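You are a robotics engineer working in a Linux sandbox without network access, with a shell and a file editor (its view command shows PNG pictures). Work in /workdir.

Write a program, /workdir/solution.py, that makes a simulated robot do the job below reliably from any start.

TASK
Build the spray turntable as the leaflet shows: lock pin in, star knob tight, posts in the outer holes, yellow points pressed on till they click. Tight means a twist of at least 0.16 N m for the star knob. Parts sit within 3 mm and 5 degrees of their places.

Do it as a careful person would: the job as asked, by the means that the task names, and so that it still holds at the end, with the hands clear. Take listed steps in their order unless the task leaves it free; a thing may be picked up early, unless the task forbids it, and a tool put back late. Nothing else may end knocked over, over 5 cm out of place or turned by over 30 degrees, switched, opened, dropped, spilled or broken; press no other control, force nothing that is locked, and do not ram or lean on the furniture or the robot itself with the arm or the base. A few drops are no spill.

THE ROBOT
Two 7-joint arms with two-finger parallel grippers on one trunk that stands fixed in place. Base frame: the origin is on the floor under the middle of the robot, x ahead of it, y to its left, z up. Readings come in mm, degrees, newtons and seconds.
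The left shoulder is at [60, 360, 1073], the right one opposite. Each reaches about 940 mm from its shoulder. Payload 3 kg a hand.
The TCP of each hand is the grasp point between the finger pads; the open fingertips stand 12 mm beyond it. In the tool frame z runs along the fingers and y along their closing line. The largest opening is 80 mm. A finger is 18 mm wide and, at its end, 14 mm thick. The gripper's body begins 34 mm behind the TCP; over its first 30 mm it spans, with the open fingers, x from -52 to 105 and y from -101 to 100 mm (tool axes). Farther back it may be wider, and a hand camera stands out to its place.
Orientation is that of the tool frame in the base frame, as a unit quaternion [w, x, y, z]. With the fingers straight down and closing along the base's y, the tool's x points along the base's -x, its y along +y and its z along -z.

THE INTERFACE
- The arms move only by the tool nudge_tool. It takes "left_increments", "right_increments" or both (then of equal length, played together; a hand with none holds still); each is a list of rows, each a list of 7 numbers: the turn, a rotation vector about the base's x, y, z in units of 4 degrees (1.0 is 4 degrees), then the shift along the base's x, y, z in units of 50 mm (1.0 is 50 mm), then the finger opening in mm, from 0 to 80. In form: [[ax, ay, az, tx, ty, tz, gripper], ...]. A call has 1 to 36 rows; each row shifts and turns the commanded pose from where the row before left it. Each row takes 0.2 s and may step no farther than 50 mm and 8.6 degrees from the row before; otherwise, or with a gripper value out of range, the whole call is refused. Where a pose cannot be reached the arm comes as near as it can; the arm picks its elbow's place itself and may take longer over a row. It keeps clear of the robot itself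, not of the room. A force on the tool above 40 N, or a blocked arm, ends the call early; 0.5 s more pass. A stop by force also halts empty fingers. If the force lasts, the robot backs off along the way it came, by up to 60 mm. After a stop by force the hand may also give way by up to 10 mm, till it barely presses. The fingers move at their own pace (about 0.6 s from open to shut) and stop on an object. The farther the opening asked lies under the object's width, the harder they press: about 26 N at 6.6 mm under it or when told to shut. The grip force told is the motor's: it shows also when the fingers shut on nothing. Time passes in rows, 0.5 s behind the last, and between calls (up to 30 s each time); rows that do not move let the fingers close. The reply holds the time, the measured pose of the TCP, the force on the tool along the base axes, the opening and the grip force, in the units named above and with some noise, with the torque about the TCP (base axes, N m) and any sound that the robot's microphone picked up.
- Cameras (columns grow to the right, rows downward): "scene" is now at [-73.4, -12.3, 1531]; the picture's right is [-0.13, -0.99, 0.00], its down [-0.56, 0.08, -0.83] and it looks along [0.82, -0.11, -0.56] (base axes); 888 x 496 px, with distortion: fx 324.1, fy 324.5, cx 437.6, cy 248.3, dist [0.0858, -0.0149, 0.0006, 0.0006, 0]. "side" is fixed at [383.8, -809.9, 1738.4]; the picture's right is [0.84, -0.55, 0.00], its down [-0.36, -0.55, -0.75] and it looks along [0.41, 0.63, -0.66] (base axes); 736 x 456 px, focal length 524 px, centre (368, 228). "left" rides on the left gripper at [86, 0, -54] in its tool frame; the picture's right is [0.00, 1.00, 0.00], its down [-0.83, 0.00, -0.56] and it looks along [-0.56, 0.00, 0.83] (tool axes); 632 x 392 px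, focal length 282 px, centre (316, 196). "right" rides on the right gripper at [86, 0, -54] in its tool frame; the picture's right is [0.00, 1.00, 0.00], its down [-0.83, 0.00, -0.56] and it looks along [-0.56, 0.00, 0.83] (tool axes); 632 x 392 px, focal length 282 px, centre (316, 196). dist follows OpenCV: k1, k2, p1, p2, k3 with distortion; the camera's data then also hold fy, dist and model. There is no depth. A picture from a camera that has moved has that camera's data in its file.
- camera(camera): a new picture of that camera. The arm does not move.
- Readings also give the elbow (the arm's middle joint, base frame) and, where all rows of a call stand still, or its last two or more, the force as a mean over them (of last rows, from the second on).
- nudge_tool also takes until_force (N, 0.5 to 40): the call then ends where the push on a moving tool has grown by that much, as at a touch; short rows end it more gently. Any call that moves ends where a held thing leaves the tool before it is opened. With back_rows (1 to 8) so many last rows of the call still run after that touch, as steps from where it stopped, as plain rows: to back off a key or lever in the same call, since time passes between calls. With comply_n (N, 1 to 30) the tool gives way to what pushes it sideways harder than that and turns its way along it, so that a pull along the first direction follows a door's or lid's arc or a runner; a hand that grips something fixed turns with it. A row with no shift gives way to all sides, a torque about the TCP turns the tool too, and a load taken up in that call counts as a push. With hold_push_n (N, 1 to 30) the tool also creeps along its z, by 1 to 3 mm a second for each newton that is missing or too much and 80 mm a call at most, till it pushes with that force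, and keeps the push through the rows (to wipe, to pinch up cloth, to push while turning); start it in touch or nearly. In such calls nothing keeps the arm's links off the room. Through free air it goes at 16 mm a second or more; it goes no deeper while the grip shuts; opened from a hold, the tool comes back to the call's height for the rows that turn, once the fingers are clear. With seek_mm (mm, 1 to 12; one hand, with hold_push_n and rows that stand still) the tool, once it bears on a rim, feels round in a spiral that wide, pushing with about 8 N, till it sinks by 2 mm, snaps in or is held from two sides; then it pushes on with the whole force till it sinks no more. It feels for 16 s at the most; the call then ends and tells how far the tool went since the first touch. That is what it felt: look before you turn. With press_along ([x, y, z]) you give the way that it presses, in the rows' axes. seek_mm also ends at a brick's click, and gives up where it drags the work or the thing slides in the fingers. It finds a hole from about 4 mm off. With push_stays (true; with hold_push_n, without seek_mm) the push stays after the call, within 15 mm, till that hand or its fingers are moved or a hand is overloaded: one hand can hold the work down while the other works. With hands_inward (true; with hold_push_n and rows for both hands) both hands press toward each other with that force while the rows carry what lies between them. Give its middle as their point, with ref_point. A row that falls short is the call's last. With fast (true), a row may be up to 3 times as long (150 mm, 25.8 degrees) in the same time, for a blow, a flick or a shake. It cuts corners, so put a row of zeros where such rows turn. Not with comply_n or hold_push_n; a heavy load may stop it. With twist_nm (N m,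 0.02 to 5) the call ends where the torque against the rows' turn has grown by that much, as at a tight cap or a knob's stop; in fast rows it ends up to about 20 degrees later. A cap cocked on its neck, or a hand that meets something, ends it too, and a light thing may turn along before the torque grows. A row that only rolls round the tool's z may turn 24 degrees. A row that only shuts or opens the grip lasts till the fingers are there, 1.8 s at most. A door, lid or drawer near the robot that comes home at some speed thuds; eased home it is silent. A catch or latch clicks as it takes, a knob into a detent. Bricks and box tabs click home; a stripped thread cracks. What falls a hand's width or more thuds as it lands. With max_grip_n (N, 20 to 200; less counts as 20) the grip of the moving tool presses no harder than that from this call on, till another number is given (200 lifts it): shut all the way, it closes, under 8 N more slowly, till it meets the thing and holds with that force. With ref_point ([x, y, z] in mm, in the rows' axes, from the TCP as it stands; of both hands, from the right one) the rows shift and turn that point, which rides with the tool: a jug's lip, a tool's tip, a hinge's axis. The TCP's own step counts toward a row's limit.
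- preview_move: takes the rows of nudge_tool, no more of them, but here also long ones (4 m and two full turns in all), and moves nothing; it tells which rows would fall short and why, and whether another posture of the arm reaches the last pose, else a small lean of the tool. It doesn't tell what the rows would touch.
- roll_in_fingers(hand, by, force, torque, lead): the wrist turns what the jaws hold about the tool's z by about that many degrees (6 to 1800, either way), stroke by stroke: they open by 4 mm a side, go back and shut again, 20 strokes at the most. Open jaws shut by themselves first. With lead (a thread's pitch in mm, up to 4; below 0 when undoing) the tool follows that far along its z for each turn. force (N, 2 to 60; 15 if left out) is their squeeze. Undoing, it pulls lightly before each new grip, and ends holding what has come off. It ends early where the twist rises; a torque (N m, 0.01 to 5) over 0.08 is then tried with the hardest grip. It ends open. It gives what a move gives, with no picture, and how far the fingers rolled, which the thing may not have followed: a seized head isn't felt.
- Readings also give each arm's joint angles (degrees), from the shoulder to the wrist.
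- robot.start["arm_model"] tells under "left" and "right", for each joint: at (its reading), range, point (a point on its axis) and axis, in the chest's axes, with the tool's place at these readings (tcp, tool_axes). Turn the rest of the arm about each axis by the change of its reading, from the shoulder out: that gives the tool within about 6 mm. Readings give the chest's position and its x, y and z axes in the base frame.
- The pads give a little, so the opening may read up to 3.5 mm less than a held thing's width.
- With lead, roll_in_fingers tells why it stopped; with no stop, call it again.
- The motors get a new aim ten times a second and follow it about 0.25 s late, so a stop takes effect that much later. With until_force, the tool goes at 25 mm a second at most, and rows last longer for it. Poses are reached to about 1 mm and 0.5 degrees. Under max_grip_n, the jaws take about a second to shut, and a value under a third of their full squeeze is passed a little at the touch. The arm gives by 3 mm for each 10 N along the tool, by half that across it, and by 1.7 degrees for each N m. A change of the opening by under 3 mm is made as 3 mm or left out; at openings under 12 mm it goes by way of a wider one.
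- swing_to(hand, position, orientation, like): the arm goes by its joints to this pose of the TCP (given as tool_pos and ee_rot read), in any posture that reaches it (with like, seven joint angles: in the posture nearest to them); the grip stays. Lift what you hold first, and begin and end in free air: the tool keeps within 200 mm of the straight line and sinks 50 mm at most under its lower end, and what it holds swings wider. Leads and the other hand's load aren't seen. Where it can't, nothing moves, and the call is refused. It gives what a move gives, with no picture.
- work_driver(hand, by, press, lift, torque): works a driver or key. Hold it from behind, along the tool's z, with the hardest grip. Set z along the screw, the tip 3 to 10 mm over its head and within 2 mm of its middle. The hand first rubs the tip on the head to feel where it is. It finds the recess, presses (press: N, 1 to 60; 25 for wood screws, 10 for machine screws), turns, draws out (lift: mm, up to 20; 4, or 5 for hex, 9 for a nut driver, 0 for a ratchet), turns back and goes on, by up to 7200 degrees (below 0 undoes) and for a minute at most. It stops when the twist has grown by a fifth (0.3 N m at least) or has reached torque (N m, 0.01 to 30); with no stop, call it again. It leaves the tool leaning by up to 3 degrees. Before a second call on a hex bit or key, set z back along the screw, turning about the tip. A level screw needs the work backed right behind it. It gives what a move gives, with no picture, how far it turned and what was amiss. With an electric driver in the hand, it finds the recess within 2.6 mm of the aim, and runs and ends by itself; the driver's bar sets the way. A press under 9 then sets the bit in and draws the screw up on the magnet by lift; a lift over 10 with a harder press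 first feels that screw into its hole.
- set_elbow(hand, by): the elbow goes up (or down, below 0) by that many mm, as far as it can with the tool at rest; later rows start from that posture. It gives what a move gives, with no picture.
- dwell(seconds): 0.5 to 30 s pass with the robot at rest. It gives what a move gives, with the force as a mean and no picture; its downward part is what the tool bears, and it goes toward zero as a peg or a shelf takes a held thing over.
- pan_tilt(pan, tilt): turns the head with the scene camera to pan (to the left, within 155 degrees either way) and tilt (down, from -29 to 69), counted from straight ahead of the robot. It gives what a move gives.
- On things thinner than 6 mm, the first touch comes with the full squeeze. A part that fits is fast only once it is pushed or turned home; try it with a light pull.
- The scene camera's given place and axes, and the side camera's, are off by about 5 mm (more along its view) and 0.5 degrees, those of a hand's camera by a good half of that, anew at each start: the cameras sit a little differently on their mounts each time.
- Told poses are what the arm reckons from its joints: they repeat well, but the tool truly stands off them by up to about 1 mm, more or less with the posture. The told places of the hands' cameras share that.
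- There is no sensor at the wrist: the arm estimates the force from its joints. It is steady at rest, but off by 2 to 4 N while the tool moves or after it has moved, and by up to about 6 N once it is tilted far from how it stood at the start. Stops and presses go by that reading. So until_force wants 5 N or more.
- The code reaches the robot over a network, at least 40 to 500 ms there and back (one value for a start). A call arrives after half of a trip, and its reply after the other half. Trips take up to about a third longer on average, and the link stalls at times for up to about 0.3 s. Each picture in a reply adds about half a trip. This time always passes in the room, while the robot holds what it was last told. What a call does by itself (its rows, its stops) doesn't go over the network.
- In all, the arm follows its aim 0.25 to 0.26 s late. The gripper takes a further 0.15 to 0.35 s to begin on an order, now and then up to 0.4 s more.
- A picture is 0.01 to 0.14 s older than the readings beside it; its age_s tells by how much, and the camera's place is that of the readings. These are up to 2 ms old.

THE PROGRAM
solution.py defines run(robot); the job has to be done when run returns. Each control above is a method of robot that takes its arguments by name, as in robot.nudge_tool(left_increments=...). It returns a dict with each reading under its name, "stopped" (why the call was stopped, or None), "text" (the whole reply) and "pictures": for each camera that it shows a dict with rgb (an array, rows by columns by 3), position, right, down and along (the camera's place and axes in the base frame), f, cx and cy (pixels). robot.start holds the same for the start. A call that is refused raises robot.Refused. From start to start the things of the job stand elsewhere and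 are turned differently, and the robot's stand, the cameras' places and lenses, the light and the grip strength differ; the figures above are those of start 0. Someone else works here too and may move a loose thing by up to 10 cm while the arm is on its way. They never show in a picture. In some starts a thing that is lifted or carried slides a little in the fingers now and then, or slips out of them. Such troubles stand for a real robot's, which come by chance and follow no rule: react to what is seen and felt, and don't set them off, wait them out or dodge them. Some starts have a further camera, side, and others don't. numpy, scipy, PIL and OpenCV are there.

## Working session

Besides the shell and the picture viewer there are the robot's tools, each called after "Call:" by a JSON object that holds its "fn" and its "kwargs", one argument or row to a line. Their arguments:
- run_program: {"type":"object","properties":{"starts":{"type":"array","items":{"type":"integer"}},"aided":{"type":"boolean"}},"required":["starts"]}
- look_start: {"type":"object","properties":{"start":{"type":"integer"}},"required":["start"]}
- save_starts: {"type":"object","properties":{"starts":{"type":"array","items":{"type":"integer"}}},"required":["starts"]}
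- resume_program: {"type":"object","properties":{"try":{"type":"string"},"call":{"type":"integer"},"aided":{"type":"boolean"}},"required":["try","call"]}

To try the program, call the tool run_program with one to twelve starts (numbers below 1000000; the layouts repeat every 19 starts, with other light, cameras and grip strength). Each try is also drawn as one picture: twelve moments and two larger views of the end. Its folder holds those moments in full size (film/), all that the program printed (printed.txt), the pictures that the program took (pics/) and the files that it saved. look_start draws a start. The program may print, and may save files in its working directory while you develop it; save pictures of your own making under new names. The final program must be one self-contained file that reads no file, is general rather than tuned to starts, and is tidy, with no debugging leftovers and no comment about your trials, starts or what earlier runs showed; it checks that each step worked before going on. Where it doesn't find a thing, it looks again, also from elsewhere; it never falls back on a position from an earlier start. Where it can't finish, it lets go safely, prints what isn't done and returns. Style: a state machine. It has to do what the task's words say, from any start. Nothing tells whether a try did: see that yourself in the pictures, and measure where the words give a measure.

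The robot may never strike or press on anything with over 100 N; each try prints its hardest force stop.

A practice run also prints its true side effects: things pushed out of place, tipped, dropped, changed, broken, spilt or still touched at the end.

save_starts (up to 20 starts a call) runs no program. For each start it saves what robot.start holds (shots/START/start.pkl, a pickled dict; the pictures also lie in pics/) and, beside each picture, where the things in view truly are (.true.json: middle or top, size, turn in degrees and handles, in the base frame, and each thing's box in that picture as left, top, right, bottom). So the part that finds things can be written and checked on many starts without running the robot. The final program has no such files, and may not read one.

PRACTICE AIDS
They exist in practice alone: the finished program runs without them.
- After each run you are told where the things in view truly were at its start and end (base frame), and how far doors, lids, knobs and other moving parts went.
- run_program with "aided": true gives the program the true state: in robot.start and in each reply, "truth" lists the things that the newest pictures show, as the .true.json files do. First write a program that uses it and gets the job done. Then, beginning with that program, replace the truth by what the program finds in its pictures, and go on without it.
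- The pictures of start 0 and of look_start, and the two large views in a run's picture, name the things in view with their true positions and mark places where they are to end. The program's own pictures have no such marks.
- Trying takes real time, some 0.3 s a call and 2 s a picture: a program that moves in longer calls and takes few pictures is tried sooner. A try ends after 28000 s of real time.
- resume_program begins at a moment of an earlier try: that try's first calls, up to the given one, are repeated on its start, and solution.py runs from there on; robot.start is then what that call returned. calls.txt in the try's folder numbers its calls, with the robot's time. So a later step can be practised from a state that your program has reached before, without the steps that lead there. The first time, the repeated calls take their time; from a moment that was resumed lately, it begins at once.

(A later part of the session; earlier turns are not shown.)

```bash
cd /workdir && cat src/30_kit.py && cat src/60_arm.py
```

```text
# ----------------------------------------------------------------------------
# The kit. The base's frame lies on the board under the spindle, with the red
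# socket at 225 degrees; the parts' frames have z along their holes or axles.
# ----------------------------------------------------------------------------

DOWN = turn(y=180)
SAME = np.eye(4)
SOCKET = turn(z=225) @ shift(73)
BASE_RADIUS, BASE_TOP, POINT_HEIGHT = 95.0, 16.0, 34.0
THREAD_PITCH, THREAD_START, KNOB_HOME = 1.25, 94.0, 86.0


def base_shape():
    shape = Shape().round([(95, 4), (95, 14.2), (94.4, BASE_TOP)], rings=(2,))
    side = [(11, 16), (11, 40.7), (5.2, 40.7), (3.3, 38), (3.3, 29.5)]
    cheek = side + [(-y, z) for y, z in side[::-1]]
    for angle, xs in itertools.product(range(0, 360, 90), ((50.5, 55.5), (68.5, 73.5))):
        at = turn(z=angle)
        for x in xs:
            shape.loop([(x, y, z) for y, z in cheek], at)
        for y, z in cheek:
            shape.line((xs[0], y, z), (xs[1], y, z), at)
        shape.box(xs, (-11, 11), (16, 29.5), at, False)
        shape.box(xs, (4, 11), (16, 40.7), at, False).box(xs, (-11, -4), (16, 40.7), at, False)
    shape.round([(6, 16), (6, 80)], rings=(0,)).round([(4, 80), (4, 96), (3.2, 97.4)], rings=(2,))
    shape.round([(9, 16), (9, 40.3)], rings=(0, 1), at=SOCKET).ring(4.2, 40.5, SOCKET)
    return shape.loop([(60.7, -23.2, 16.2), (75, -23.2, 16.2), (75, 23.2, 16.2), (60.7, 23.2, 16.2)], turn(z=135))


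def platter_shape():
    shape = Shape().round([(80, 0), (80, 8)], rings=(0, 1)).box((-26, 26), (-26, 26), (8, 18)).ring(11.4, 18)
    for x, y in itertools.product(((13, 26), (-26, -13)), ((10.5, 26), (-26, -10.5))):
        shape.box(x, y, (18, 35.7))
    for at in (turn(z=45), turn(z=225)):
        notch = [(80, -4.4, 8), (67.6, -4.4, 8), (67.6, 4.4, 8), (80, 4.4, 8)]
        for a, b in zip(notch, notch[1:]):
            shape.line(a, b, at)
    return shape


def bar_shape(length, width, holes, notch, web):
    """An arm of the cross; between its halves only the web (from z, to z) is left."""
    shape, half = Shape(), width / 2
    for at in (SAME, turn(z=180)):
        shape.box((notch, length / 2), (-half, half), (0, 18), at, False)
        cut = [(0, web[0]), (notch, web[0]), (notch, 0)] if web[0] else [(0, 0)]
        top = [(notch, 18), (notch, web[1]), (0, web[1])] if web[1] < 18 else [(0, 18)]
        side = cut + [(length / 2, 0), (length / 2, 18)] + top
        for y, (a, b) in itertools.product((-half, half), zip(side, side[1:])):
            shape.line((a[0], y, a[1]), (b[0], y, b[1]), at)
        for x, z in side[1:-1]:
            shape.line((x, -half, z), (x, half, z), at)
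        for x in holes:
            shape.ring(4.2, 18, at @ shift(x)).ring(4.2, 0, at @ shift(x))
    return shape.box((-notch, notch), (-half, half), web, edges=False).ring(6.3, web[1]).ring(6.3, web[0])


def knob_shape():
    shape = Shape().round([(10, 0), (10.8, 1), (11, 14.5)], rings=(1,))
    rim = [toward(a) * (18 + 1.7 * math.cos(math.radians(6 * a))) for a in range(0, 360, 6)]
    for z in (14.5, 26.55):
        shape.loop([p + UP * z for p in rim])
    for angle in (0, 60, 120):
        lobes = [(19.5, -2), (19.5, 2), (14, 7.7), (-14, 7.7), (-19.5, 2), (-19.5, -2), (-14, -7.7), (14, -7.7)]
        shape.prism(lobes, (14.5, 26.55), turn(z=angle))
    return shape


def block(half, height):
    return Shape().box((-half, half), (-half, half), (0, height))


def turns(step):
    return [turn(z=a) for a in range(0, 360, step)]


def both_ways(spins, middle):
    return spins + [spin @ shift(z=middle) @ turn(y=180) @ shift(z=-middle) for spin in spins]


@dataclass
class Hold:
    """A tool may point down the frame's z, tilted about its y, and close along that y on a line of the part."""
    cost: float
    frame: np.ndarray
    width: float
    line: tuple
    tilts: range = range(-140, 141, 10)


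def by_the_sides(width, waist, costs, yaw=0):
    """Holds at several heights, each with its cost, on the waist that reaches from one z to another."""
    return [Hold(cost, shift(z=z) @ turn(z=yaw), width, (waist[0] * UP, waist[1] * UP)) for z, cost in costs.items()]


def by_the_ends(low, high, radius, tilts=range(1)):
    middle = (low + high) / 2
    return [Hold(3, shift(z=middle) @ turn(x=90), high - low, ((0, -radius, middle), (0, radius, middle)), tilts)]


def along_bar(width):
    return [Hold(x / 20 + z / 6 - 4.4, shift(x, 0, z), width, ((x, 0, 0), (x, 0, 18)), range(-40, 41, 10))
            for x in (42, 55, 70) for z in (14, 17)]


@dataclass(eq=False)
class Kind:
    """A sort of part.

    spins turn the part into itself; doubts hardly change its outline. It can lie at its leans.
    lead is the way from its first touch to its seat. The hand aims beyond that seat and may stop by
    slack short of it, or lets it go by drop above it; one that catches does so within that slack.
    It is handed out on a stand, raised. Its tail, from the origin on, lacks its colour.
    """
    name: str
    shape: Shape
    colour: str
    width: float
    holds: list
    spins: list
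    leans: tuple
    lead: float
    beyond: float = 3.0
    slack: float = 2.5
    drop: float = 0.0
    catches: bool = False
    stand: Shape = None
    raised: float = 0.0
    tail: float = 0.0
    doubts: list = field(default_factory=grid)

    def __post_init__(self):
        poses = [turn(x=lean) for lean in self.leans]
        self.rests = [raised(pose, -carry(pose, self.shape.corners())[:, 2].min()) for pose in poses]
        self.middle = (self.shape.corners().min(0) + self.shape.corners().max(0)) / 2
        self.size = np.linalg.norm(self.shape.corners() - self.middle, axis=1).max()
        self.is_round = len(self.spins) > 12


def alike(kind, a, b, distance, degrees):
    """Whether two poses of a part differ by no more than this, apart from turns into itself."""
    cosine = max(np.trace(a[:3, :3].T @ b[:3, :3] @ spin[:3, :3]) - 1 for spin in kind.spins) / 2
    near = np.linalg.norm(carry(a, kind.middle) - carry(b, kind.middle)) <= distance
    return near and cosine >= math.cos(math.radians(degrees))


BASE = Kind("base", base_shape(), "blue", 0, [], [SAME], (0,), lead=0)
ROLLER = Kind(
    "roller", Shape().round([(13.2, -6), (14, -5.2), (14, 5.2), (13.2, 6)], rings=(1, 2))
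    .round([(2.2, -15), (2.85, -14.4), (2.85, 14.4), (2.2, 15)], rings=(0, 3)),
    "white", 28, [Hold(0, turn(y=90), 28, (-5.2 * UP, 5.2 * UP), range(-80, 81, 10))] + by_the_ends(-15, 15, 2),
    both_ways(turns(10), 0), (90, 39.3), lead=23, slack=3, drop=9)
BUSHING = Kind(
    "bushing", Shape().round([(10.3, 0), (10.8, 0.5), (10.8, 39.5), (10.3, 40)], rings=(1, 2))
    .ring(6.1, 40).ring(6.1, 0),
    "bronze", 22, by_the_sides(22, (0.5, 39.5), {40: 0, 35: 0.3, 28: 1, 20: 1.5}) + by_the_ends(0, 40, 10),
    both_ways(turns(15), 20), (0, 90), lead=81, drop=25)
PLATTER = Kind(
    "platter", platter_shape(), "steel", 52,
    [hold for yaw in (0, 90) for hold in by_the_sides(52, (8, 35.7), {22: 0, 25: 0.3}, yaw)],
    turns(180), (0,), lead=51, catches=True, doubts=grid(rz=range(0, 180, 6)))
PIN = Kind(
    "lock pin", Shape().round([(2.2, 0), (3.85, 4), (3.85, 29.8)], rings=(0,))
    .round([(8.9, 29.8), (8.9, 44.2), (7.05, 46)], rings=(0, 2)),
    "red", 18, by_the_sides(18, (30, 44.2), {43: 0, 38: 0.3, 33: 1}),
    turns(15), (100, 90, 180), lead=30, stand=block(14, 31), raised=1.4, tail=30)
LONG_ARM = Kind(
    "long arm", bar_shape(300, 24, (95, 132), 10.5, (0, 9)), "beech", 24, along_bar(24),
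    turns(180), (0, 90, 180), lead=33, drop=12, doubts=grid(x=range(-140, 141, 7)))
SHORT_ARM = Kind(
    "short arm", bar_shape(220, 20, (60, 94), 12.5, (9, 18)), "walnut", 20, along_bar(20),
    turns(180), (0, 90, 180), lead=33, drop=12, doubts=grid(x=range(-49, 50, 7)))
WASHER = Kind(
    "washer", Shape().round([(14.5, 0), (14.7, 0.2), (14.7, 3.8), (14.5, 4)], rings=(1, 2)).ring(4.2, 4).ring(4.2, 0),
    "steel", 30, by_the_sides(30, (0.4, 3.6), {7: 0, 9.7: 1.5}),
    both_ways(turns(15), 2), (0,), lead=15, drop=9, stand=block(8, 7), raised=7)
KNOB = Kind(
    "star knob", knob_shape(), "black", 36,
    by_the_sides(36, (14, 26.8), {23: 0, 20: 0.3, 15: 2}) + by_the_sides(40, (14, 26.8), {20: 6}, 90)
    + [hold for yaw in (0, 30) for hold in by_the_sides(22, (0, 14), {3: 3}, yaw)]
    + by_the_ends(0, 26.8, 9, range(0, 60, 15)),
    turns(60), (0, 62, 90, 180, 105), lead=4, slack=2, doubts=grid(rz=range(0, 60, 15)))
POST = Kind(
    "post", Shape().round([(2.7, 0), (3.9, 2), (3.9, 14)])
    .round([(10, 14.4), (10, 34.4), (8.5, 35.8)], rings=(0, 1))
    .round([(3.9, 35.8), (3.9, 41.5), (2.8, 44)], rings=(2,)),
    "black", 20, by_the_sides(20, (14.2, 34.4), {29: 0, 32: 0.5, 25: 0.3, 21: 0.6}) + by_the_ends(0, 44, 2.5),
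    turns(15), (90,), lead=14, slack=1.8, stand=block(14, 15), raised=1.4)
CONE = Kind(
    "point", Shape().round([(12, 0), (12, 12.8), (0.9, POINT_HEIGHT)], rings=(0,)),
    "yellow", 24, by_the_sides(24, (0, 12.8), {13: 0, 10: 0.2, 6: 0.6}) + by_the_ends(0, 34, 1),
    turns(15), (0, 90, 117.6), lead=8, slack=3.3, beyond=-1)
CHOCKS = block(14, 1.5)
KINDS = (PLATTER, ROLLER, KNOB, POST, CONE, PIN, BUSHING, WASHER, LONG_ARM, SHORT_ARM)


@dataclass(eq=False)
class Part:
    """A thing on the bench; once it is mounted, its pose is counted from its host."""
    kind: Kind
    local: np.ndarray
    host: "Part" = None

    @property
    def pose(self):
        return self.local if self.host is None else self.host.pose @ self.local

    @property
    def middle(self):
        return carry(self.pose, self.kind.middle)


@dataclass(eq=False)
class Step:
    """A picture of the leaflet: a part goes to its seat on the part of an earlier step."""
    name: str
    kind: Kind
    host: "Step"
    seat: np.ndarray
    part: Part = None
    tries: int = 0
    begun: bool = False  # a part has been brought over the seat
    threaded: bool = False  # the knob has been felt to follow its thread
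    secured: bool = False  # the knob is tight, or the point has clicked

    @property
    def place(self):
        return self.host.part.pose @ self.seat

    @property
    def home(self):
        """Where the part ends up on its host; for the knob that is at the end of the thread."""
        return shift(z=KNOB_HOME) if self.kind is KNOB else self.seat

    @property
    def final(self):
        return self.host.part.pose @ self.home

    def holds(self, pose, height):
        """Whether a part in this pose sits in its seat, by no more than the height above it."""
        offset = carry(pose, self.kind.middle) - carry(self.final, self.kind.middle)
        spins_freely = self.kind in (KNOB, PLATTER)
        upright = alike(self.kind, pose, self.final, 99, 31 if spins_freely else 9)
        upright = upright and (lean_of(pose) < 8 or not spins_freely)
        return upright and np.linalg.norm(offset[:2]) < 3.5 and -3 < offset[2] < height


def leaflet_steps(base):
    foot = Step("base", BASE, None, SAME, base)
    platter = Step("platter on the bushing", PLATTER, foot, shift(z=46))
    long_arm = Step("long arm in the hub", LONG_ARM, platter, shift(z=17.5) @ turn(z=90))
    short_arm = Step("short arm in the hub", SHORT_ARM, platter, shift(z=17.5))
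    holes = [(short_arm, 94), (long_arm, 132), (long_arm, -132), (short_arm, -94)]
    posts = [Step(f"post {i + 1} in its outer hole", POST, arm, shift(x, 0, 4)) for i, (arm, x) in enumerate(holes)]
    forks = [turn(z=angle) @ shift(62, 0, 32) @ turn(y=90) for angle in (0, 90, 270, 180)]
    return [
        *(Step(f"roller {i + 1} in its fork", ROLLER, foot, seat) for i, seat in enumerate(forks)),
        Step("bushing on the spindle", BUSHING, foot, shift(z=BASE_TOP)),
        platter,
        Step("lock pin in", PIN, foot, SOCKET @ shift(z=24)),
        long_arm,
        short_arm,
        Step("washer on the spindle", WASHER, foot, shift(z=82)),
        Step("star knob tight", KNOB, foot, shift(z=THREAD_START)),
        *posts,
        *(Step(f"point {i + 1} clicked on", CONE, post, shift(z=36)) for i, post in enumerate(posts)),
    ]
# ----------------------------------------------------------------------------
# An arm
# ----------------------------------------------------------------------------

class Trouble(Exception):
    """Something did not work; the text says what was seen or felt."""


def between(start, end, step, degrees=8.0):
    """The poses after start on the straight way to end."""
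    length, angle = np.linalg.norm(end[:3, 3] - start[:3, 3]), np.linalg.norm(rotation_between(start, end))
    count = math.ceil(max(length / step, angle / degrees, 1e-6))
    return [blend(start, end, (i + 1) / count) for i in range(count)]


class Arm:
    def __init__(self, robot, name):
        self.robot, self.name, self.readings = robot, name, robot.start
        self.reach = Reach(robot.start["arm_model"][name], np.array(robot.start["chest position"], float))
        self.aim = self.tool
        self.opening = min(80.0, self.width)
        self.mount = None
        self.load = 0.0  # the width of what is held
        self.sounds = ""  # what was heard since the fingers last shut

    def reading(self, key):
        return np.array(self.readings[f"{self.name}_{key}"], float)

    @property
    def tool(self):
        pose = shift(*self.reading("tool_pos"))
        pose[:3, :3] = Rotation.from_quat(np.roll(self.reading("ee_rot"), -1)).as_matrix()
        return pose

    @property
    def width(self):
        return float(self.reading("width"))

    def play(self, poses, still=0, **options):
        """Runs through the poses; returns why it stopped early, or None. Unasked stops are trouble."""
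        poses = [self.aim, *poses]
        poses += poses[-1:] * still
        for first in range(0, len(poses) - 1, 36):
            some = poses[first:first + 37]
            rows = [np.r_[rotation_between(a, b) / 4, (b - a)[:3, 3] / 50, self.opening].tolist()
                    for a, b in zip(some, some[1:])]
            self.readings = self.robot.nudge_tool(**{f"{self.name}_increments": rows}, **options)
            stop = self.readings["stopped"]
            self.sounds += "".join(line for line in self.readings["text"].splitlines() if line.startswith("heard"))
            self.aim = self.tool if stop or "hold_push_n" in options else some[-1]
            if self.load and (self.width < self.load - 6 or "left the tool" in (stop or "")):
                self.load = 0.0
                raise Trouble("the part has left the fingers")
            if stop and not options:
                raise Trouble(stop)
            if stop:
                return stop
        return None

    def glide(self, pose, step=15.0, still=0, **options):
        return self.play(between(self.aim, pose, step), still, **options)

    def settle(self, pose, tolerance=0.35):
        """Goes to a pose and takes out what the arm lags behind it."""
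        self.glide(pose, still=1)
        for _ in range(4):
            miss, angle = pose[:3, 3] - self.tool[:3, 3], rotation_between(self.tool, pose)
            if np.linalg.norm(miss * (1, 1, 0.6)) < tolerance and np.linalg.norm(angle) < 0.6:
                return
            if np.linalg.norm(miss) > 20 or np.linalg.norm(angle) > 7:
                break
            self.aim = blend(pose, self.tool, 0.6 if np.linalg.norm(miss) < 3 else 1.0)
            self.play([pose], still=1)
        if np.linalg.norm(pose[:3, 3] - self.tool[:3, 3]) > 2:
            self.aim = self.tool
            raise Trouble(f"the {self.name} arm did not reach its pose")

    def travel(self, room, end, opening=None, cargo=np.zeros((0, 3)), start=None):
        """Rises, and crosses to the lowest clear pose at or above the end."""
        opening = self.opening if opening is None else opening
        openings = {round(width / 4) * 4 for width in (self.width, self.width if self.load else opening)}
        points = np.vstack([hand_points(width, 8, 10) for width in openings] + [cargo])
        way = route(room, self.reach, self.aim if start is None else start, end, points)
        self.glide(way[0], 12.0)
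        self.opening = opening
        way = list(way[:-1:2]) + [way[-1]]
        landing = [b[2, 3] < min(a[2, 3] - 8, way[-1][2, 3] + 50) for a, b in zip(way, way[1:])]
        self.play([pose for a, b, slowly in zip(way, way[1:], landing)
                   for pose in between(a, b, 13.0 if slowly else 36.0, 8.4)], still=1)
        if np.linalg.norm((self.tool - self.aim)[:3, 3]) > 4:
            self.settle(way[-1], 2.0)

    def lower(self, level, force):
        """Goes straight down to a height of the tool, or to a touch."""
        return self.glide(raised(self.aim, level - self.aim[2, 3]), 1.6, until_force=force)

    def seek(self, width):
        """Presses down and feels round for a way in."""
        self.play([], still=3, hold_push_n=10, seek_mm=width, press_along=[0, 0, -1])

    def is_wound_up(self):
        return np.abs(self.reading("joint angles")[[0, 2, 4]]).max() > 115

    def unwind(self):
        """Takes the middle posture for the pose that the tool has; this needs free air."""
        self.readings = self.robot.swing_to(hand=self.name, position=self.reading("tool_pos").tolist(),
                                            orientation=self.reading("ee_rot").tolist(), like=[0, 0, 0, 90, 0, 90, 0])
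        self.aim = self.tool

    def open(self, opening):
        self.opening, self.load = min(80.0, opening), 0.0
        self.play([], still=3)

    def shut(self, expected, leeway=0.0):
        """Grips; it is trouble if the fingers stop far from the expected width."""
        self.opening, self.sounds = 0.0, ""
        self.play([], still=4)
        if not expected - 4 - leeway < self.width < expected + 2.5 + leeway:
            raise Trouble(f"the fingers stopped at {self.width:.1f} mm, not at {expected:.0f}")
        self.load = self.width

    def look(self):
        view = View(self.robot.camera(camera=self.name)["pictures"][self.name], self.mount)
        view.tool = view.told @ inverse(CAMERA)
        view.blind.add(fingers_shape(self.width - 1, tips=10), inverse(view.pose) @ view.tool, edges=False)
        return view
```

```bash
cd /workdir && cp -r src src_v9 && cat dev/t23.py && cat dev/x_post.py && sed -n 640,720p runs/039_start119/calls.txt | cut -c1-220
```

```text
exec(open('/workdir/dev/lib.py').read())
R=sys.argv[1]; start=int(R.split('start')[1]); fs=sorted(glob.glob(f'/workdir/runs/{R}/v*.pkl'))[:int(sys.argv[2])]
B=true_base(start); ims=[]
for i in range(0,len(fs),4):
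    L=[loadv(f) for f in fs[i:i+4]]
    for v,d in L: v.pose=v.told
    base=L[0][1]['parts'][0][1]
    m,p,q=calibrate([(v,d['width']) for v,d in L],base)
    print(i,'start err',(base-B)[:3,3],round(yaw_of(base)-yaw_of(B),1),'-> q%.2f'%q,m[:3,3],rotation_between(SAME,m),(p-B)[:3,3],round(yaw_of(p)-yaw_of(B),1))
    if len(sys.argv)>3 and i==int(sys.argv[3]):
        for v,d in L:
            v.pose=v.told@m; ims.append(overlay(v,[(BASE.shape,p),(fingers_shape(d['width']),v.tool)],sc=1,crop=False))
if ims: sheet('a',ims,W=1300)
def run(robot):
    import builtins; print = builtins.print
    robot.start['arm_model'] = pickle.load(open('/workdir/shots/0/start.pkl', 'rb'))['arm_model']
    arm = Arm(robot, 'right'); arm.opening = 0; robot.camera(camera='scene')
    def P(name, xy=(661, -34)):
        return next((q for q in arm.readings.get('truth') or [] if q['name'] == name and np.hypot(q['centre'][0] - xy[0], q['centre'][1] - xy[1]) < 30), None)
    def T(x, y, z, yaw=0, lean=0): return shift(x, y, z) @ turn(z=yaw) @ turn(y=-lean) @ DOWN
    def dy(a, b): return (b['yaw'] - a['yaw'] + 180) % 360 - 180
    robot.nudge_tool(right_increments=[[0, 0, 0, 0, 0, 12.2 / 550, 0]] * 11 + [[0] * 7]); arm.readings = robot.dwell(seconds=0.5); arm.aim = arm.tool
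    arm.open(32); arm.glide(raised(arm.aim, 40), 5.0)
    arm.opening = 34; arm.glide(T(700, 0, 1170), 30.0); arm.glide(T(661, -34, 1150), 30.0); arm.settle(T(661, -33.6, 1100)); home = T(661, -33.6, 1073); arm.glide(home, 5.0); arm.settle(home)
    for way in ('null', 'z', 'null', 'z'):
        out = []
        for r, a in itertools.product((1, 2), (0, 90, 180, 270, 45, 225)):
            c = P('riser post')['centre']; home = T(c[0], c[1], 1073); arm.settle(home)
            arm.opening = 0; arm.play([], still=4); arm.glide(shift(*r * toward(a) - 3 * UP) @ home, 1.0, still=1)
            arm.glide(raised(arm.aim, max(arm.tool[2, 3] - arm.aim[2, 3], 0)) if way == 'z' else shift(*(arm.tool - arm.aim)[:3, 3]) @ arm.aim, 1.2, still=1)
            p = P('riser post'); arm.open(28); p2 = P('riser post')
            if not p2 or p2['tilt'] > 4: print(way, out, 'LOST', r, a, p, p2); return
            out.append('t%d>%d dy%d' % (p['tilt'], p2['tilt'], dy(p, p2)))
        print(way, out, arm.sounds)
640 1110.0 s nudge_tool
641 1113.4 s nudge_tool
642 1113.5 s camera
643 1114.7 s nudge_tool
644 1115.7 s nudge_tool
645 1116.8 s nudge_tool
646 1117.8 s nudge_tool
647 1118.8 s nudge_tool
648 1122.4 s nudge_tool
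649 1122.5 s camera
650 1123.9 s nudge_tool
651 1125.5 s nudge_tool
652 1126.8 s nudge_tool
653 1128.2 s nudge_tool
654 1128.3 s camera
655 1129.5 s nudge_tool
656 1132.7 s nudge_tool
657 1132.8 s camera
658 1134.0 s nudge_tool
659 1135.0 s nudge_tool
660 1136.0 s nudge_tool
661 1139.0 s nudge_tool
662 1140.0 s nudge_tool
663 1141.0 s nudge_tool
664 1142.0 s nudge_tool
665 1143.9 s nudge_tool
666 1145.1 s nudge_tool
667 1146.3 s nudge_tool
668 1151.3 s nudge_tool
669 1151.4 s camera
670 1152.7 s nudge_tool
671 1153.7 s nudge_tool
672 1154.7 s nudge_tool
673 1155.7 s nudge_tool
674 1156.7 s nudge_tool
675 1160.3 s nudge_tool
676 1160.4 s camera
677 1161.7 s nudge_tool
678 1163.5 s nudge_tool
679 1164.7 s nudge_tool
680 1166.1 s nudge_tool
681 1166.2 s camera
682 1167.3 s nudge_tool
683 1172.2 s nudge_tool
684 1172.2 s camera
685 1173.4 s nudge_tool
686 1174.4 s nudge_tool
687 1177.4 s nudge_tool
688 1178.4 s nudge_tool
689 1179.4 s nudge_tool
690 1181.2 s nudge_tool
691 1182.5 s nudge_tool
692 1183.7 s nudge_tool
693 1185.9 s nudge_tool
694 1186.0 s camera
695 1187.2 s nudge_tool
696 1188.2 s nudge_tool
697 1189.2 s nudge_tool
698 1190.2 s nudge_tool
699 1193.8 s nudge_tool
700 1194.0 s camera
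701 1195.1 s nudge_tool
702 1196.7 s nudge_tool
703 1197.9 s nudge_tool
704 1199.3 s nudge_tool
705 1199.4 s camera
706 1200.6 s nudge_tool
707 1204.0 s nudge_tool
708 1204.1 s camera
709 1205.2 s nudge_tool
710 1206.2 s nudge_tool
711 1209.2 s nudge_tool
712 1210.3 s nudge_tool
713 1211.3 s nudge_tool
714 1213.2 s nudge_tool
715 1214.4 s nudge_tool
716 1215.6 s nudge_tool
717 1219.0 s nudge_tool
718 1219.1 s camera
719 1220.3 s nudge_tool
720 1221.3 s nudge_tool
```

```bash
cd /workdir && S=1 dev/log.sh 039_start119 "tighten" 90 | cut -c1-200; cat dev/log.sh; ls runs/039_start119 | head -30
```

```text
[613 t1068 c0.7] tighten 
[615 t1071 c0.0] release 
 sight_host q0.28 d [ 0.75 -0.69 -0.01] r [-0. -0. 0.]
 verify q0.61 d [-0.18 -0.22 0.57] r [ -0.04 -0.67 -13.49]
done: star knob tight
[616 t1071 c0.1] verify 
 pushed_base q0.52 d [-0.27 0.15 0.62] r [ 0. -0. 0.02]
 pushed_base q0.48 d [-0.7 0.24 0. ] r [0. 0. 0.]
 pushed_base q0.53 d [-0.46 -0.2 0. ] r [ 0. 0. -0.91]
[630 t1093 c1.1] follow_base moved [0. 0. 0.] yaw 0.0
[630 t1093 c0.7] choose == post 1 in its outer hole: right cost 7.0 grip [ 0. 0. 32.] yaw 0 lean 20 -> yaw 29 lean 20
 approach q0.80 d [ 0.18 0.26 -0. ] r [-0. -0. 0.]
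[633 t1100 c0.1] approach 
[638 t1108 c0.0] grasp w 18.9 gf 31 q [-28. 18. 29. 114. -15. 32. 10.]
[641 t1113 c0.1] carry 
 sight_held q0.66 d [ 0.27 -0.13 -0.1 ] r [-0.1 0.02 0. ]
 sight_held q0.72 d [ 0.46 -0.13 -0.43] r [-0.86 0.91 0. ]
 sight_host q0.72 d [0.12 0.81 0.05] r [ 0. -0. 0.55]
[647 t1119 c0.2] align inhand [ 0.02 -0.21 0.05 0.07 0.06 -0.03] seat [0.12 0.81 0.05]
 sight_held q0.58 d [-0.13 -0.02 -0.03] r [-0.12 0.19 0. ]
 sight_held q0.52 d [-8.61 -4.73 0.95] r [-5.15 9.45 -0.01]
[649 t1122 c0.1] insert inhand [ 0.04 -0.15 0.07 0.08 0.28 -0.03] seat [0.12 0.81 0.05] at [-0.08 -0.04 -0.67] q [ 2. 52. 32. 51. -24. 62. -3.]
[653 t1128 c0.0] release 
 sight_host q0.72 d [0.05 1.26 0.04] r [ 0. -0. -0.21]
 verify q0.83 d [-0.13 0.11 1.02] r [ 0.05 -0.76 -0. ]
done: post 1 in its outer hole
[654 t1128 c0.1] verify 
[654 t1128 c0.2] choose == post 2 in its outer hole: right cost 4.6 grip [ 0. 0. 32.] yaw 0 lean 20 -> yaw 31 lean 20
 approach q0.77 d [-0.96 0.34 -0. ] r [ 0. -0. 0.]
[657 t1133 c0.2] approach 
[665 t1144 c0.0] grasp w 18.9 gf 31 q [-21. 38. 26. 83. -22. 43. 12.]
[668 t1151 c0.1] carry 
 sight_held q0.69 d [ 0.09 -0.19 0.56] r [-0.48 0.59 0. ]
 sight_held q0.74 d [ 0.3 -0.14 0.42] r [-0.91 0.93 0. ]
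 sight_host q0.76 d [-0.27 1.07 0.02] r [ 0. -0. -1.19]
[674 t1157 c0.2] align inhand [-0.34 -0.15 -0.53 0.11 0.75 -0.04] seat [-0.27 1.07 0.02]
 sight_held q0.72 d [-0.17 -0.05 -0.09] r [-0.26 0.43 0. ]
[676 t1160 c0.0] insert inhand [-0.3 -0.11 -0.47 0.12 1.26 -0.05] seat [-0.27 1.07 0.02] at [-0.07 -0.26 -1.81] q [ 9. 42. 33. 68. -27. 55. 14.]
[680 t1166 c0.0] release 
 sight_host q0.75 d [0.3 1.11 0.01] r [ 0. -0. -0.04]
 verify q0.77 d [ 0.34 -0.18 0.79] r [ 0.37 -0.14 0. ]
done: post 2 in its outer hole
[681 t1166 c0.1] verify 
[681 t1166 c0.1] choose == post 3 in its outer hole: right cost 0.0 grip [ 0. 0. 29.] yaw 0 lean 0 -> yaw 14 lean 0
 approach q0.82 d [ 0.55 0.03 -0. ] r [-0. -0. 0.]
[684 t1172 c0.1] approach 
[690 t1181 c0.0] grasp w 20.0 gf 31 q [-29. 16. 31. 109. -10. 57. 6.]
[693 t1186 c0.1] carry 
 sight_held q0.71 d [ 0.37 0.01 -0.14] r [ 0.1 -0.39 -0. ]
 sight_host q0.66 d [0.69 0.67 0.03] r [-0. -0. 0.12]
[698 t1190 c0.1] align inhand [ 0.02 -0.09 0.03 -0. -0.41 -0. ] seat [0.69 0.67 0.03]
 sight_held q0.68 d [0.26 0.06 0.98] r [-0.1 0.42 0. ]
 sight_held q0.76 d [-1.13 -0.25 1.99] r [0.06 0.31 0. ]
[700 t1194 c0.1] insert inhand [-0.56 -0.09 -0.89 -0.01 0.03 -0. ] seat [0.69 0.67 0.03] at [ 0.12 0.47 -0.98] q [-11. 34. 32. 75. -18. 76. 6.]
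 #701 [] ['heard: thud, thud'] [754.4, -216.3, 1071.9] [0.6, 1.8, 0.9]
[704 t1199 c0.0] release 
 sight_host q0.63 d [0.99 0.7 0.02] r [-0. -0. -0.55]
 verify q0.81 d [0.1 0.45 0.74] r [-0.22 -0.49 0. ]
done: post 3 in its outer hole
[705 t1199 c0.1] verify 
[705 t1199 c0.1] choose == post 4 in its outer hole: right cost 0.0 grip [ 0. 0. 29.] yaw 0 lean 0 -> yaw 29 lean 0
 approach q0.80 d [-0.52 -0.04 -0. ] r [-0. -0. 0.]
[708 t1204 c0.1] approach 
[714 t1213 c0.0] grasp w 20.0 gf 30 q [-19. 38. 27. 77. -17. 69. 8.]
[717 t1219 c0.1] carry 
 sight_held q0.74 d [0.97 0.31 0.34] r [ 0.3 -0.65 -0. ]
 sight_host q0.73 d [0.71 0.66 0.01] r [ 0. 0. -0.73]
[723 t1224 c0.1] align inhand [-0.34 -0.19 -0.53 0.06 -0.72 0. ] seat [0.71 0.66 0.01]
 sight_held q0.73 d [ 0.1 0.15 -0.1 ] r [-0. -0.03 0. ]
[725 t1228 c0.0] insert inhand [-0.33 -0.1 -0.52 0.08 -0.74 0. ] seat [0.71 0.66 0.01] at [-0.34 0.13 -0.53] q [ -8. 26. 41. 90. -17. 72. 6.]
[729 t1234 c0.0] release 
 sight_host q0.73 d [0.66 0.43 0.01] r [0. 0. 1.17]
 verify q0.80 d [0.23 0.2 0.75] r [-0.06 -0.2 0. ]
done: post 4 in its outer hole
[730 t1234 c0.1] verify 
[730 t1234 c0.4] choose == point 1 clicked on: right cost 11.7 grip [-1.5 0. 15.6] yaw 3 lean 30 -> yaw 30 lean 30
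 approach q0.73 d [ 1.11 -0.27 0. ] r [-0. 0. -0.]
[733 t1238 c0.1] approach 
[741 t1249 c0.0] grasp w 23.1 gf 31 q [-21. 9. 25. 132. -22. 10. 21.]
[744 t1255 c0.1] carry 
 sight_held q0.77 d [-0.23 -0.3 1.26] r [ 0.5 -0.84 0. ]
 sight_host q0.28 d [3.84 1.4 0.11] r [-0. 0. 0.]
 sight_held q0.82 d [-0.32 -0.17 0.14] r [ 0.46 -0.78 -0. ]
 sight_host q0.23 d [-0.06 0.42 0. ] r [-0. -0. 0.]
[753 t1263 c0.1] align inhand [-0.67 -0.1 -1.1 -0.02 -1.88 0.01] seat [3.84 1.4 0.11]
 sight_held q0.84 d [-0.28 -0.16 0.11] r [ 0.3 -0.49 0. ]
[755 t1265 c0.0] insert inhand [-0.69 -0.09 -1.16 -0.03 -2.46 0.02] seat [3.84 1.4 0.11] at [-0.11 0.27 1.12] q [ -2. 46. 33. 62. -23. 50. -3.]
 #757 [] ['heard: thud'] [851.2, -84.5, 1095.6] [-1.4, -1.6, 2.1]
[759 t1270 c0.0] release 
 sight_host q0.12 d [0.53 0.29 0. ] r [-0. -0. 0.]
#!/bin/bash
# log.sh run [pattern-from] [lines] ; S=1 keeps the sight lines
F="^      pic\|stroke to\|^    base \[\|^$"; [ -z "$S" ] && F="$F\|sight_\|^      approach q\|^      verify q\|\] carry\|\] release\|\] verify"
awk -v p="${2:-.}" '$0~p{f=1} f' $(ls runs/$1/log.txt runs/$1/printed.txt 2>/dev/null | head -1) | grep -v "$F" | sed -e "s/the commanded pose now lies.*got//; s/the commanded pose is now the measured one//; s/the force on the tool changed by as much as was asked/TOUCH/; s/it sank and bears again, or is held from two sides/SANK/; s/the torque grew by the amount asked/TWIST/; s/stopped in //; s/\['hold_push_n', 'seek_mm', 'press_along'\]/SEEK/; s/\['until_force'\]//; s/tool went since the first touch//; s/ mounting True//; s/  */ /g" | cut -c1-190 | head -${3:-60}
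calls.txt
film
film.png
log.txt
pics
printed.txt
s062.pkl
s086.pkl
s1054.pkl
s1079.pkl
s1091.pkl
s1115.pkl
s116.pkl
s1226.pkl
s1292.pkl
s1372.pkl
s1439.pkl
s145.pkl
s168.pkl
s197.pkl
s216.pkl
s249.pkl
s280.pkl
s312.pkl
s336.pkl
s368.pkl
s397.pkl
s630.pkl
s654.pkl
s681.pkl
```

```bash
cd /workdir && cat dev/tail.py && cat dev/build.py && cat dev/x_stop.py && ls runs/039_start119/*.pkl | grep -v "/v" | tr '\n' ' '
```

```text
# ======== development harness ========
import pickle, time as _time, os as _os
np.set_printoptions(precision=2, suppress=True, linewidth=200)
import builtins as _b
_LOG = open('log.txt', 'w')
def print(*a, **k):
    _b.print(*a, file=_LOG, flush=True)
    if a and isinstance(a[0], str) and not a[0].startswith((' ', '[', 'done')): _b.print(str(a[0])[:70])
_open = Arm.open
def _op(self, o):
    t = self.reading('wrist_torque')[2]; _open(self, o)
    if getattr(self.robot, 'state', '') == 'tighten': print('  stroke to w%.1f z%.1f twist %.1f,%.1f' % (self.width, self.tool[2, 3], *(self.tool - self.robot.job.seat)[:2, 3]))
Arm.open = _op
DEBUG = []
_examine = Search.examine
def _ex(self, kind, spot, free):
    f = _examine(self, kind, spot, free); DEBUG.append((kind.name, spot, f)); return f
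Search.examine = _ex
_KNOWN = ('time', 'left_', 'right_', 'chest', 'head pan', 'left joints', 'right joints', 'truth')
MOST_PICS = 300
Job.MOST_TROUBLES = 16
class _Spy:
    def __init__(s, robot): s.r = robot; s.start = robot.start; s.Refused = robot.Refused; s.n = 0; s.truth = robot.start.get('truth'); s.job = None; s.t = 0; s.pics = 0
    def __getattr__(s, name):
        f = getattr(s.r, name)
        def call(**kw):
            rep = f(**kw); s.n += 1
            s.t = rep.get('time', s.t)
            if rep.get('truth'): s.truth = rep['truth']
            if name == 'camera':
                p = dict(rep['pictures'][kw['camera']]); p['rgb'] = cv2.imencode('.png', p['rgb'])[1]
                j = s.job; a = j.arm
                pickle.dump({'pic': p, 'truth': rep.get('truth'), 'mount': a and a.mount, 'width': a and a.width, 'held': j.held, 'kind': j.part and j.part.kind.name, 'state': s.state, 'step': j.step and j.step.name,
                             'parts': [(q.kind.name, q.pose) for q in j.parts], 'part': j.parts.index(j.part) if j.part in j.parts else None}, open('v%03d.pkl' % s.n, 'wb'))
                print('      pic', s.n); s.pics += 1
                if s.pics == MOST_PICS: raise GiveUp('dev: too many pictures')
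            elif name != 'preview_move':
                extra = [l for l in rep['text'].split('\n') if l and not l.startswith(_KNOWN) and not l.startswith('stops so far')]
                for h in ('left', 'right'):
                    q = np.array(rep.get(h + '_joint angles', [0] * 7))
                    if (h + '_increments' in kw or kw.get('hand') == h) and (np.abs(q[[0, 2, 4]]).max() > 140 or name == 'swing_to'): print('      JOINTS #%d' % s.n, name, h, q.round())
                if extra:
                    h = 'left' if 'left_increments' in kw or kw.get('hand') == 'left' else 'right'
                    print('      #%d' % s.n, [k for k in kw if 'incr' not in k], [e[:170] for e in extra], rep[h + '_tool_pos'], rep[h + '_contact_force'])
            return rep
        return call
_NAMES = {'roller': 'nylon roller', 'bushing': 'bronze bushing', 'platter': 'platter', 'lock pin': 'lock pin', 'long arm': 'long arm', 'short arm': 'short arm', 'washer': 'thick washer', 'star knob': 'star knob', 'post': 'riser post', 'point': 'cone point'}
def _err(spy, kind, pose):
    if not spy.truth: return ''
    c = carry(pose, kind.middle); T = [t for t in spy.truth if t['name'] == _NAMES.get(kind.name)]
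    if not T: return 'err ?'
    t = min(T, key=lambda t: np.linalg.norm(c - t['centre']))
    return 'err %s tilt %s' % (c - t['centre'], t.get('tilt'))
def _vec(T): return np.r_[T[:3, 3], np.degrees(Rotation.from_matrix(T[:3, :3]).as_rotvec())]
def _wrap_state(name):
    f = getattr(Job, name)
    def g(self, *a, **k):
        spy = self.robot; spy.state = name; t0 = _time.process_time()
        if name in ('choose', 'survey'): _dump(self, name)
        old = list(self.parts)
        r = f(self, *a, **k)
        msg = ''
        if name == 'survey':
            msg = '\n' + '\n'.join('    %s %s lean %.0f %s' % (p.kind.name, carry(inverse(self.base.pose) @ p.pose, p.kind.middle), lean_of(p.pose), _err(spy, p.kind, p.pose)) for p in self.parts if p.host is None and p not in old)
            msg += '\n  SEARCH ' + '; '.join('%s %.2f' % (n, f.score) for n, _, f in DEBUG) + ' missing ' + str([k.name for k in KINDS if self.missing(k)]); DEBUG.clear()
            msg += '\n    base %s yaw %.2f ' % (self.base.pose[:3, 3], yaw_of(self.base.pose)) + ' '.join('%s %s' % (a.name, _vec(a.mount)) for a in self.arms if a.mount is not None)
        if name == 'follow_base': msg = 'moved %s yaw %.1f' % ((self.base.pose - self.bench)[:3, 3], yaw_of(self.base.pose) - yaw_of(self.bench))
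        if name == 'choose' and self.part is not None and r == self.approach:
            m = self.move; d = lambda T: 'yaw %.0f lean %.0f' % (yaw_and_lean(T)[0], np.linalg.norm(yaw_and_lean(T)[1]))
            msg = '== %s: %s cost %.1f grip %s %s -> %s mounting %s' % (self.step.name, m.arm.name, m.cost, m.grip.pose[:3, 3], d(m.source @ m.grip.pose), d(m.goal @ m.grip.pose), bool(m.step))
        if name == 'approach': msg = _err(spy, self.part.kind, self.part.pose)
        if name == 'grasp': msg = 'w %.1f gf %.0f q %s' % (self.arm.width, self.arm.reading('gripper_force'), self.arm.reading('joint angles').round())
        if name in ('align', 'insert') and self.held is not None:
            msg = 'inhand %s seat %s' % (_vec(self.held @ self.move.grip.pose), self.seat[:3, 3] - self.step.place[:3, 3])
            if name == 'insert': msg += ' at %s q %s' % ((self.arm.tool @ self.held)[:3, 3] - self.goal[:3, 3], self.arm.reading('joint angles').round())
        print('[%d t%.0f c%.1f] %s %s' % (spy.n, spy.t, _time.process_time() - t0, name, msg))
        return r
    g.__name__ = name
    setattr(Job, name, g)
for _n in STATES: _wrap_state(_n)
_refine = refine
def refine(views, shape, pose, spread, *a, **k):
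    r = _refine(views, shape, pose, spread, *a, **k)
    import sys
    who = sys._getframe(1).f_code.co_name
    if who in ('sight_host', 'sight_held', 'approach', 'verify', 'in_place', 'pushed_base'):
        D = r[0] @ inverse(pose); print('      %s q%.2f d %s r %s' % (who, r[1], r[0][:3, 3] - pose[:3, 3], _vec(D)[3:]))
    return r
def _dump(j, name):
    idx = lambda p: None if p is None else j.parts.index(p)
    pickle.dump({'parts': [(p.kind.name, p.local, idx(p.host)) for p in j.parts], 'steps': [idx(s.part) for s in j.steps], 'stands': [(next((k.name for k in KINDS if k.stand is s), None), p) for s, p in j.stands], 'flags': [(s.begun, s.threaded) for s in j.steps],
                 'arms': [(a.mount, 0) for a in j.arms], 'arm': j.arm and j.arms.index(j.arm), 'surveys': j.surveys, 'bench': j.bench, 'state': name, 'spot': j.spot, 'step': j.step and j.steps.index(j.step), 'secured': [s.secured for s in j.steps]}, open('%s%03d.pkl' % ('s' if name == 'choose' else 'u', j.robot.n), 'wb'))
def _load(j, f):
    d = pickle.load(open(f, 'rb')); K = {k.name: k for k in KINDS + (BASE,)}
    j.parts = [Part(K[n], l) for n, l, _ in d['parts']]
    for p, (_, _, h) in zip(j.parts, d['parts']): p.host = None if h is None else j.parts[h]
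    j.base = j.parts[0]; j.bench = d.get('bench', j.base.pose); j.steps = leaflet_steps(j.base)
    for s, i in zip(j.steps, d['steps']): s.part = None if i is None else j.parts[i]
    j.stands = [(K[n].stand if n else CHOCKS, p) for n, p in d['stands']]
    for a, (m, fee) in zip(j.arms, d['arms']): a.mount = m
    j.workers = [a for a in j.arms if a.mount is not None]
    for s, f in zip(j.steps, d.get('flags', ())): s.begun, s.threaded = f
    j.arm = None if d['arm'] is None else j.arms[d['arm']]; j.surveys = d['surveys']; j.spot = d.get('spot'); j.step = None if d.get('step') is None else j.steps[d['step']]
    for s, c in zip(j.steps, d.get('secured', ())): s.secured = c
    if j.step: j.step.begun = True
    return d.get('state', 'choose')
def run(robot):
    spy = _Spy(robot)
    if RESUME and 'arm_model' not in robot.start:
        robot.start['arm_model'] = pickle.load(open('/workdir/shots/0/start.pkl', 'rb'))['arm_model']
    job = Job(spy); spy.job = job
    if RESUME:
        job.find_base = getattr(job, _load(job, RESUME)); spy.n = int(_os.path.basename(RESUME)[1:-4])
    import io, contextlib
    job.run()
import sys,glob
# build.py final | dev [resume.pkl] [extra.py]
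src='\n\n'.join(open(f).read().rstrip('\n')+'\n' for f in sorted(glob.glob('/workdir/src/*.py')))
if sys.argv[1]=='dev':
    res=[a for a in sys.argv[2:] if a.endswith('.pkl')]
    src+="\nRESUME=%r\nSTATES=[n for n in 'find_base find_cameras survey follow_base choose approach grasp carry align line_up insert tighten click set_down release verify inspect recover put_away drag finish'.split() if hasattr(Job,n)]\n"%('/workdir/'+res[0] if res else None)
    src+=open('/workdir/dev/tail.py').read()
    for a in sys.argv[2:]:
        if a.endswith('.py'): src+='\n'+open(a).read()
open('/workdir/solution.py','w').write(src); compile(src,'solution.py','exec'); print(len(src.splitlines()),'lines')
_choose = Job.choose
def choose(self):
    if self.steps[STOP_AT].part is not None: raise GiveUp('dev: far enough')
    return _choose(self)
Job.choose = choose
runs/039_start119/s062.pkl runs/039_start119/s086.pkl runs/039_start119/s1054.pkl runs/039_start119/s1079.pkl runs/039_start119/s1091.pkl runs/039_start119/s1115.pkl runs/039_start119/s116.pkl runs/039_start119/s1226.pkl runs/039_start119/s1292.pkl runs/039_start119/s1372.pkl runs/039_start119/s1439.pkl runs/039_start119/s145.pkl runs/039_start119/s168.pkl runs/039_start119/s197.pkl runs/039_start119/s216.pkl runs/039_start119/s249.pkl runs/039_start119/s280.pkl runs/039_start119/s312.pkl runs/039_start119/s336.pkl runs/039_start119/s368.pkl runs/039_start119/s397.pkl runs/039_start119/s630.pkl runs/039_start119/s654.pkl runs/039_start119/s681.pkl runs/039_start119/s705.pkl runs/039_start119/s730.pkl runs/039_start119/s773.pkl runs/039_start119/s810.pkl runs/039_start119/s896.pkl runs/039_start119/s917.pkl runs/039_start119/s951.pkl runs/039_start119/s987.pkl runs/039_start119/u036.pkl runs/039_start119/u1000.pkl runs/039_start119/u1067.pkl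 runs/039_start119/u1079.pkl runs/039_start119/u1103.pkl runs/039_start119/u1125.pkl runs/039_start119/u1181.pkl runs/039_start119/u1238.pkl runs/039_start119/u1250.pkl runs/039_start119/u1304.pkl runs/039_start119/u1328.pkl runs/039_start119/u1383.pkl runs/039_start119/u1395.pkl runs/039_start119/u204.pkl runs/039_start119/u223.pkl runs/039_start119/u761.pkl runs/039_start119/u798.pkl runs/039_start119/u838.pkl runs/039_start119/u905.pkl runs/039_start119/u927.pkl runs/039_start119/u975.pkl 
```

```bash
cd /workdir && cat src/40_vision.py | sed -n 60,135p; cat src/35_hand.py; grep -n "def grid" -A6 src/*.py
```

```text
        slope = profile[:, 2:] - profile[:, :-2]
        grey = slope.mean(2, keepdims=True)
        return steps[1:-1], np.sqrt(grey[..., 0] ** 2 + 2.0 * ((slope - grey) ** 2).sum(2))


def sample(image, pixels):
    return cv2.remap(image, pixels.astype(np.float32), None, cv2.INTER_LINEAR, borderMode=cv2.BORDER_REPLICATE)


def visible_edges(view, shape, in_camera, screens=(), limit=700):
    """Edge points of a shape, their pixels and normals; screens are (shape, pose in the camera)."""
    eye = inverse(in_camera)[:3, 3]
    points, tangents = shape.outline(eye)
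    seen = carry(in_camera, points)
    pixels = view.pixels(seen)
    along = view.pixels(seen + 0.1 * tangents @ in_camera[:3, :3].T) - pixels
    length = np.linalg.norm(along, axis=1) * seen[:, 2] / (0.1 * view.focal[0])
    keep = np.flatnonzero(view.inside(pixels) & (seen[:, 2] > 20) & (length > 0.3))
    keep = keep[::max(1, len(keep) // (2 * limit))]
    keep = keep[~shape.hides(eye, points[keep])]
    keep = keep[~view.blind.hides(np.zeros(3), seen[keep], 0.0)]
    for screen, pose in screens:
        back = inverse(pose)
        keep = keep[~screen.hides(back[:3, 3], carry(back, seen[keep]), -0.1)]
    return points[keep], pixels[keep], unit(along[keep, ::-1] * (1, -1))


def nearest_edges(view, pixels, normals, reach):
    """How far each edge point has to go to meet an edge, and how clear that edge is (0 to 1)."""
    steps, strength = view.edge_strength(pixels, normals, reach)
    left, middle, right = strength[:, :-2], strength[:, 1:-1], strength[:, 2:]
    peaks = np.where((middle >= left) & (middle > right), middle, 0)
    best = (peaks / (peaks + 1.0) * np.exp(-(steps[1:-1] / reach) ** 2)).argmax(1)
    rows = np.arange(len(best))
    a, b, c = left[rows, best], middle[rows, best], right[rows, best]
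    offset = steps[1:-1][best] + np.clip(0.25 * (c - a) / (2 * b - a - c + 1e-6), -0.25, 0.25)
    peak = peaks[rows, best]
    return offset, peak ** 2 / (peak ** 2 + 0.2 ** 2)


def fit(sights, start, spread, reaches=(6, 4, 3, 2, 2, 2)):
    """Fits values, known to lie about spread from start, to the edges in pictures.

    A sight is (view, shape, place, screens); place(values) is the shape's pose in the camera.
    Returns the values, the share of edge points that found an edge (in the direction where
    it is least), and that share weighted by their number.
    """
    start, spread = np.array(start, float), np.array(spread, float)
    values, share = start.copy(), 0.0
    for reach in reaches:
        misses, slopes, clear, across = [], [], [], []
        for view, shape, place, screens in sights:
            points, pixels, normals = visible_edges(view, shape, place(values), screens)
            if len(points) < 8:
                continue
            offset, weight = nearest_edges(view, pixels, normals, reach)
            moved = [view.pixels(carry(place(values + 0.01 * e), points)) for e in np.eye(len(values))]
            slopes.append(np.column_stack([((m - pixels) * normals).sum(1) / 0.01 for m in moved]))
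            misses.append(offset)
            clear.append(weight)
            across.append(normals)
        if not misses:
            return values, 0.0, 0.0
        misses, slopes, clear = np.concatenate(misses), np.vstack(slopes), np.concatenate(clear)
        step = np.zeros(len(values))
        for scale in reach * np.array([1.0, 0.6, 0.4, 0.3]):
            weight = clear / (1 + ((misses - slopes @ step) / scale) ** 2) ** 2
            normal = slopes.T @ (slopes * weight[:, None]) + np.diag(spread ** -2)
            step = np.linalg.solve(normal, slopes.T @ (weight * misses) - (values - start) / spread ** 2)
        values = values + step
        met, across = clear * np.exp(-((misses - slopes @ step) / 0.9) ** 2), np.vstack(across)
        shares = np.linalg.solve(across.T @ across + 0.5 * np.eye(2), (across.T * met) @ across)
        share = float(np.linalg.eigvals(shares).real.min())
    return values, share, share * math.sqrt(len(clear))


# ----------------------------------------------------------------------------
# The hand, in the tool's frame
# ----------------------------------------------------------------------------

CAMERA = shift(86, 0, -54.5) @ turn(y=-34.25) @ turn(z=90)
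FINGER_END = shift(0, -7, 12)
SIDEWAYS = np.array([[0.0, 0, 1, 0], [1, 0, 0, 0], [0, 1, 0, 0], [0, 0, 0, 1]])


def fingers_shape(opening, tips=8.85):
    """The fingers, with the edges that the hand's camera sees of them."""
    shape = Shape()
    for side in (SAME, turn(z=180)):
        at = side @ shift(y=opening / 2) @ SIDEWAYS
        shape.prism([(0, -6.3), (15.5, -6.3), (14.2, tips), (0, tips)], (-9, 9), at)
        shape.prism([(13, -18), (25, -20), (15.5, -6.3), (8, -6.3)], (-9, 9), at)
        shape.prism([(10, -34), (26, -34), (25, -18), (10, -18)], (-10, 10), at)
    edges = [((9, 1.5, 8.85), (9, 14.2, 8.85)), ((9, 9.2, 8.85), (9, 9.3, -5.3)), ((9, 14.2, 7.8), (9, 14.3, -5.3)),
             ((-8.4, 1.5, -6.3), (-8.4, 8, -6.3)), ((-8.4, 8, -6.3), (9, 8.1, -6.3)),
             ((9, 15.5, -6.3), (9, 24.5, -20)), ((-8.4, 8, -7.3), (-8.4, 12.5, -16))]
    for side, ends in itertools.product((1, -1), edges):
        shape.line(*[(x, side * (opening / 2 + y), z) for x, y, z in ends])
    return shape


def body_shape():
    shape = Shape().prism([(-31, -100), (31, -100), (20, -34), (-20, -34)], (-101, 101), turn(x=90))
    shape.box((-52, -30), (-16, 16), (-82, -44), edges=False).box((77, 109), (-14, 14), (-82, -50), edges=False)
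    shape.box((25, 78), (-8, 8), (-100, -65), edges=False)
    return shape.round([(52, -250), (48, -100)])


@functools.lru_cache(maxsize=None)
def finger_points(opening, margin):
    return fingers_shape(opening, tips=12).skin(margin, 4)


@functools.lru_cache(maxsize=None)
def hand_points(opening, finger_margin, body_margin):
    fingers = finger_points(opening, finger_margin)
    fine, coarse = body_shape().skin(body_margin, 4.5), body_shape().skin(body_margin, 10)
    return np.vstack([fingers, fine[fine[:, 2] > -46], coarse[coarse[:, 2] <= -46]]).astype(np.float32)
src/10_geometry.py:99:def grid(x=(0,), y=(0,), z=(0,), rx=(0,), ry=(0,), rz=(0,)):
src/10_geometry.py-100-    """All twists with these values."""
src/10_geometry.py-101-    return list(itertools.product(x, y, z, rx, ry, rz))
src/10_geometry.py-102-
src/10_geometry.py-103-
src/10_geometry.py-104-def blend(a, b, t):
src/10_geometry.py-105-    pose = turn(*(t * rotation_between(a, b))) @ a
```

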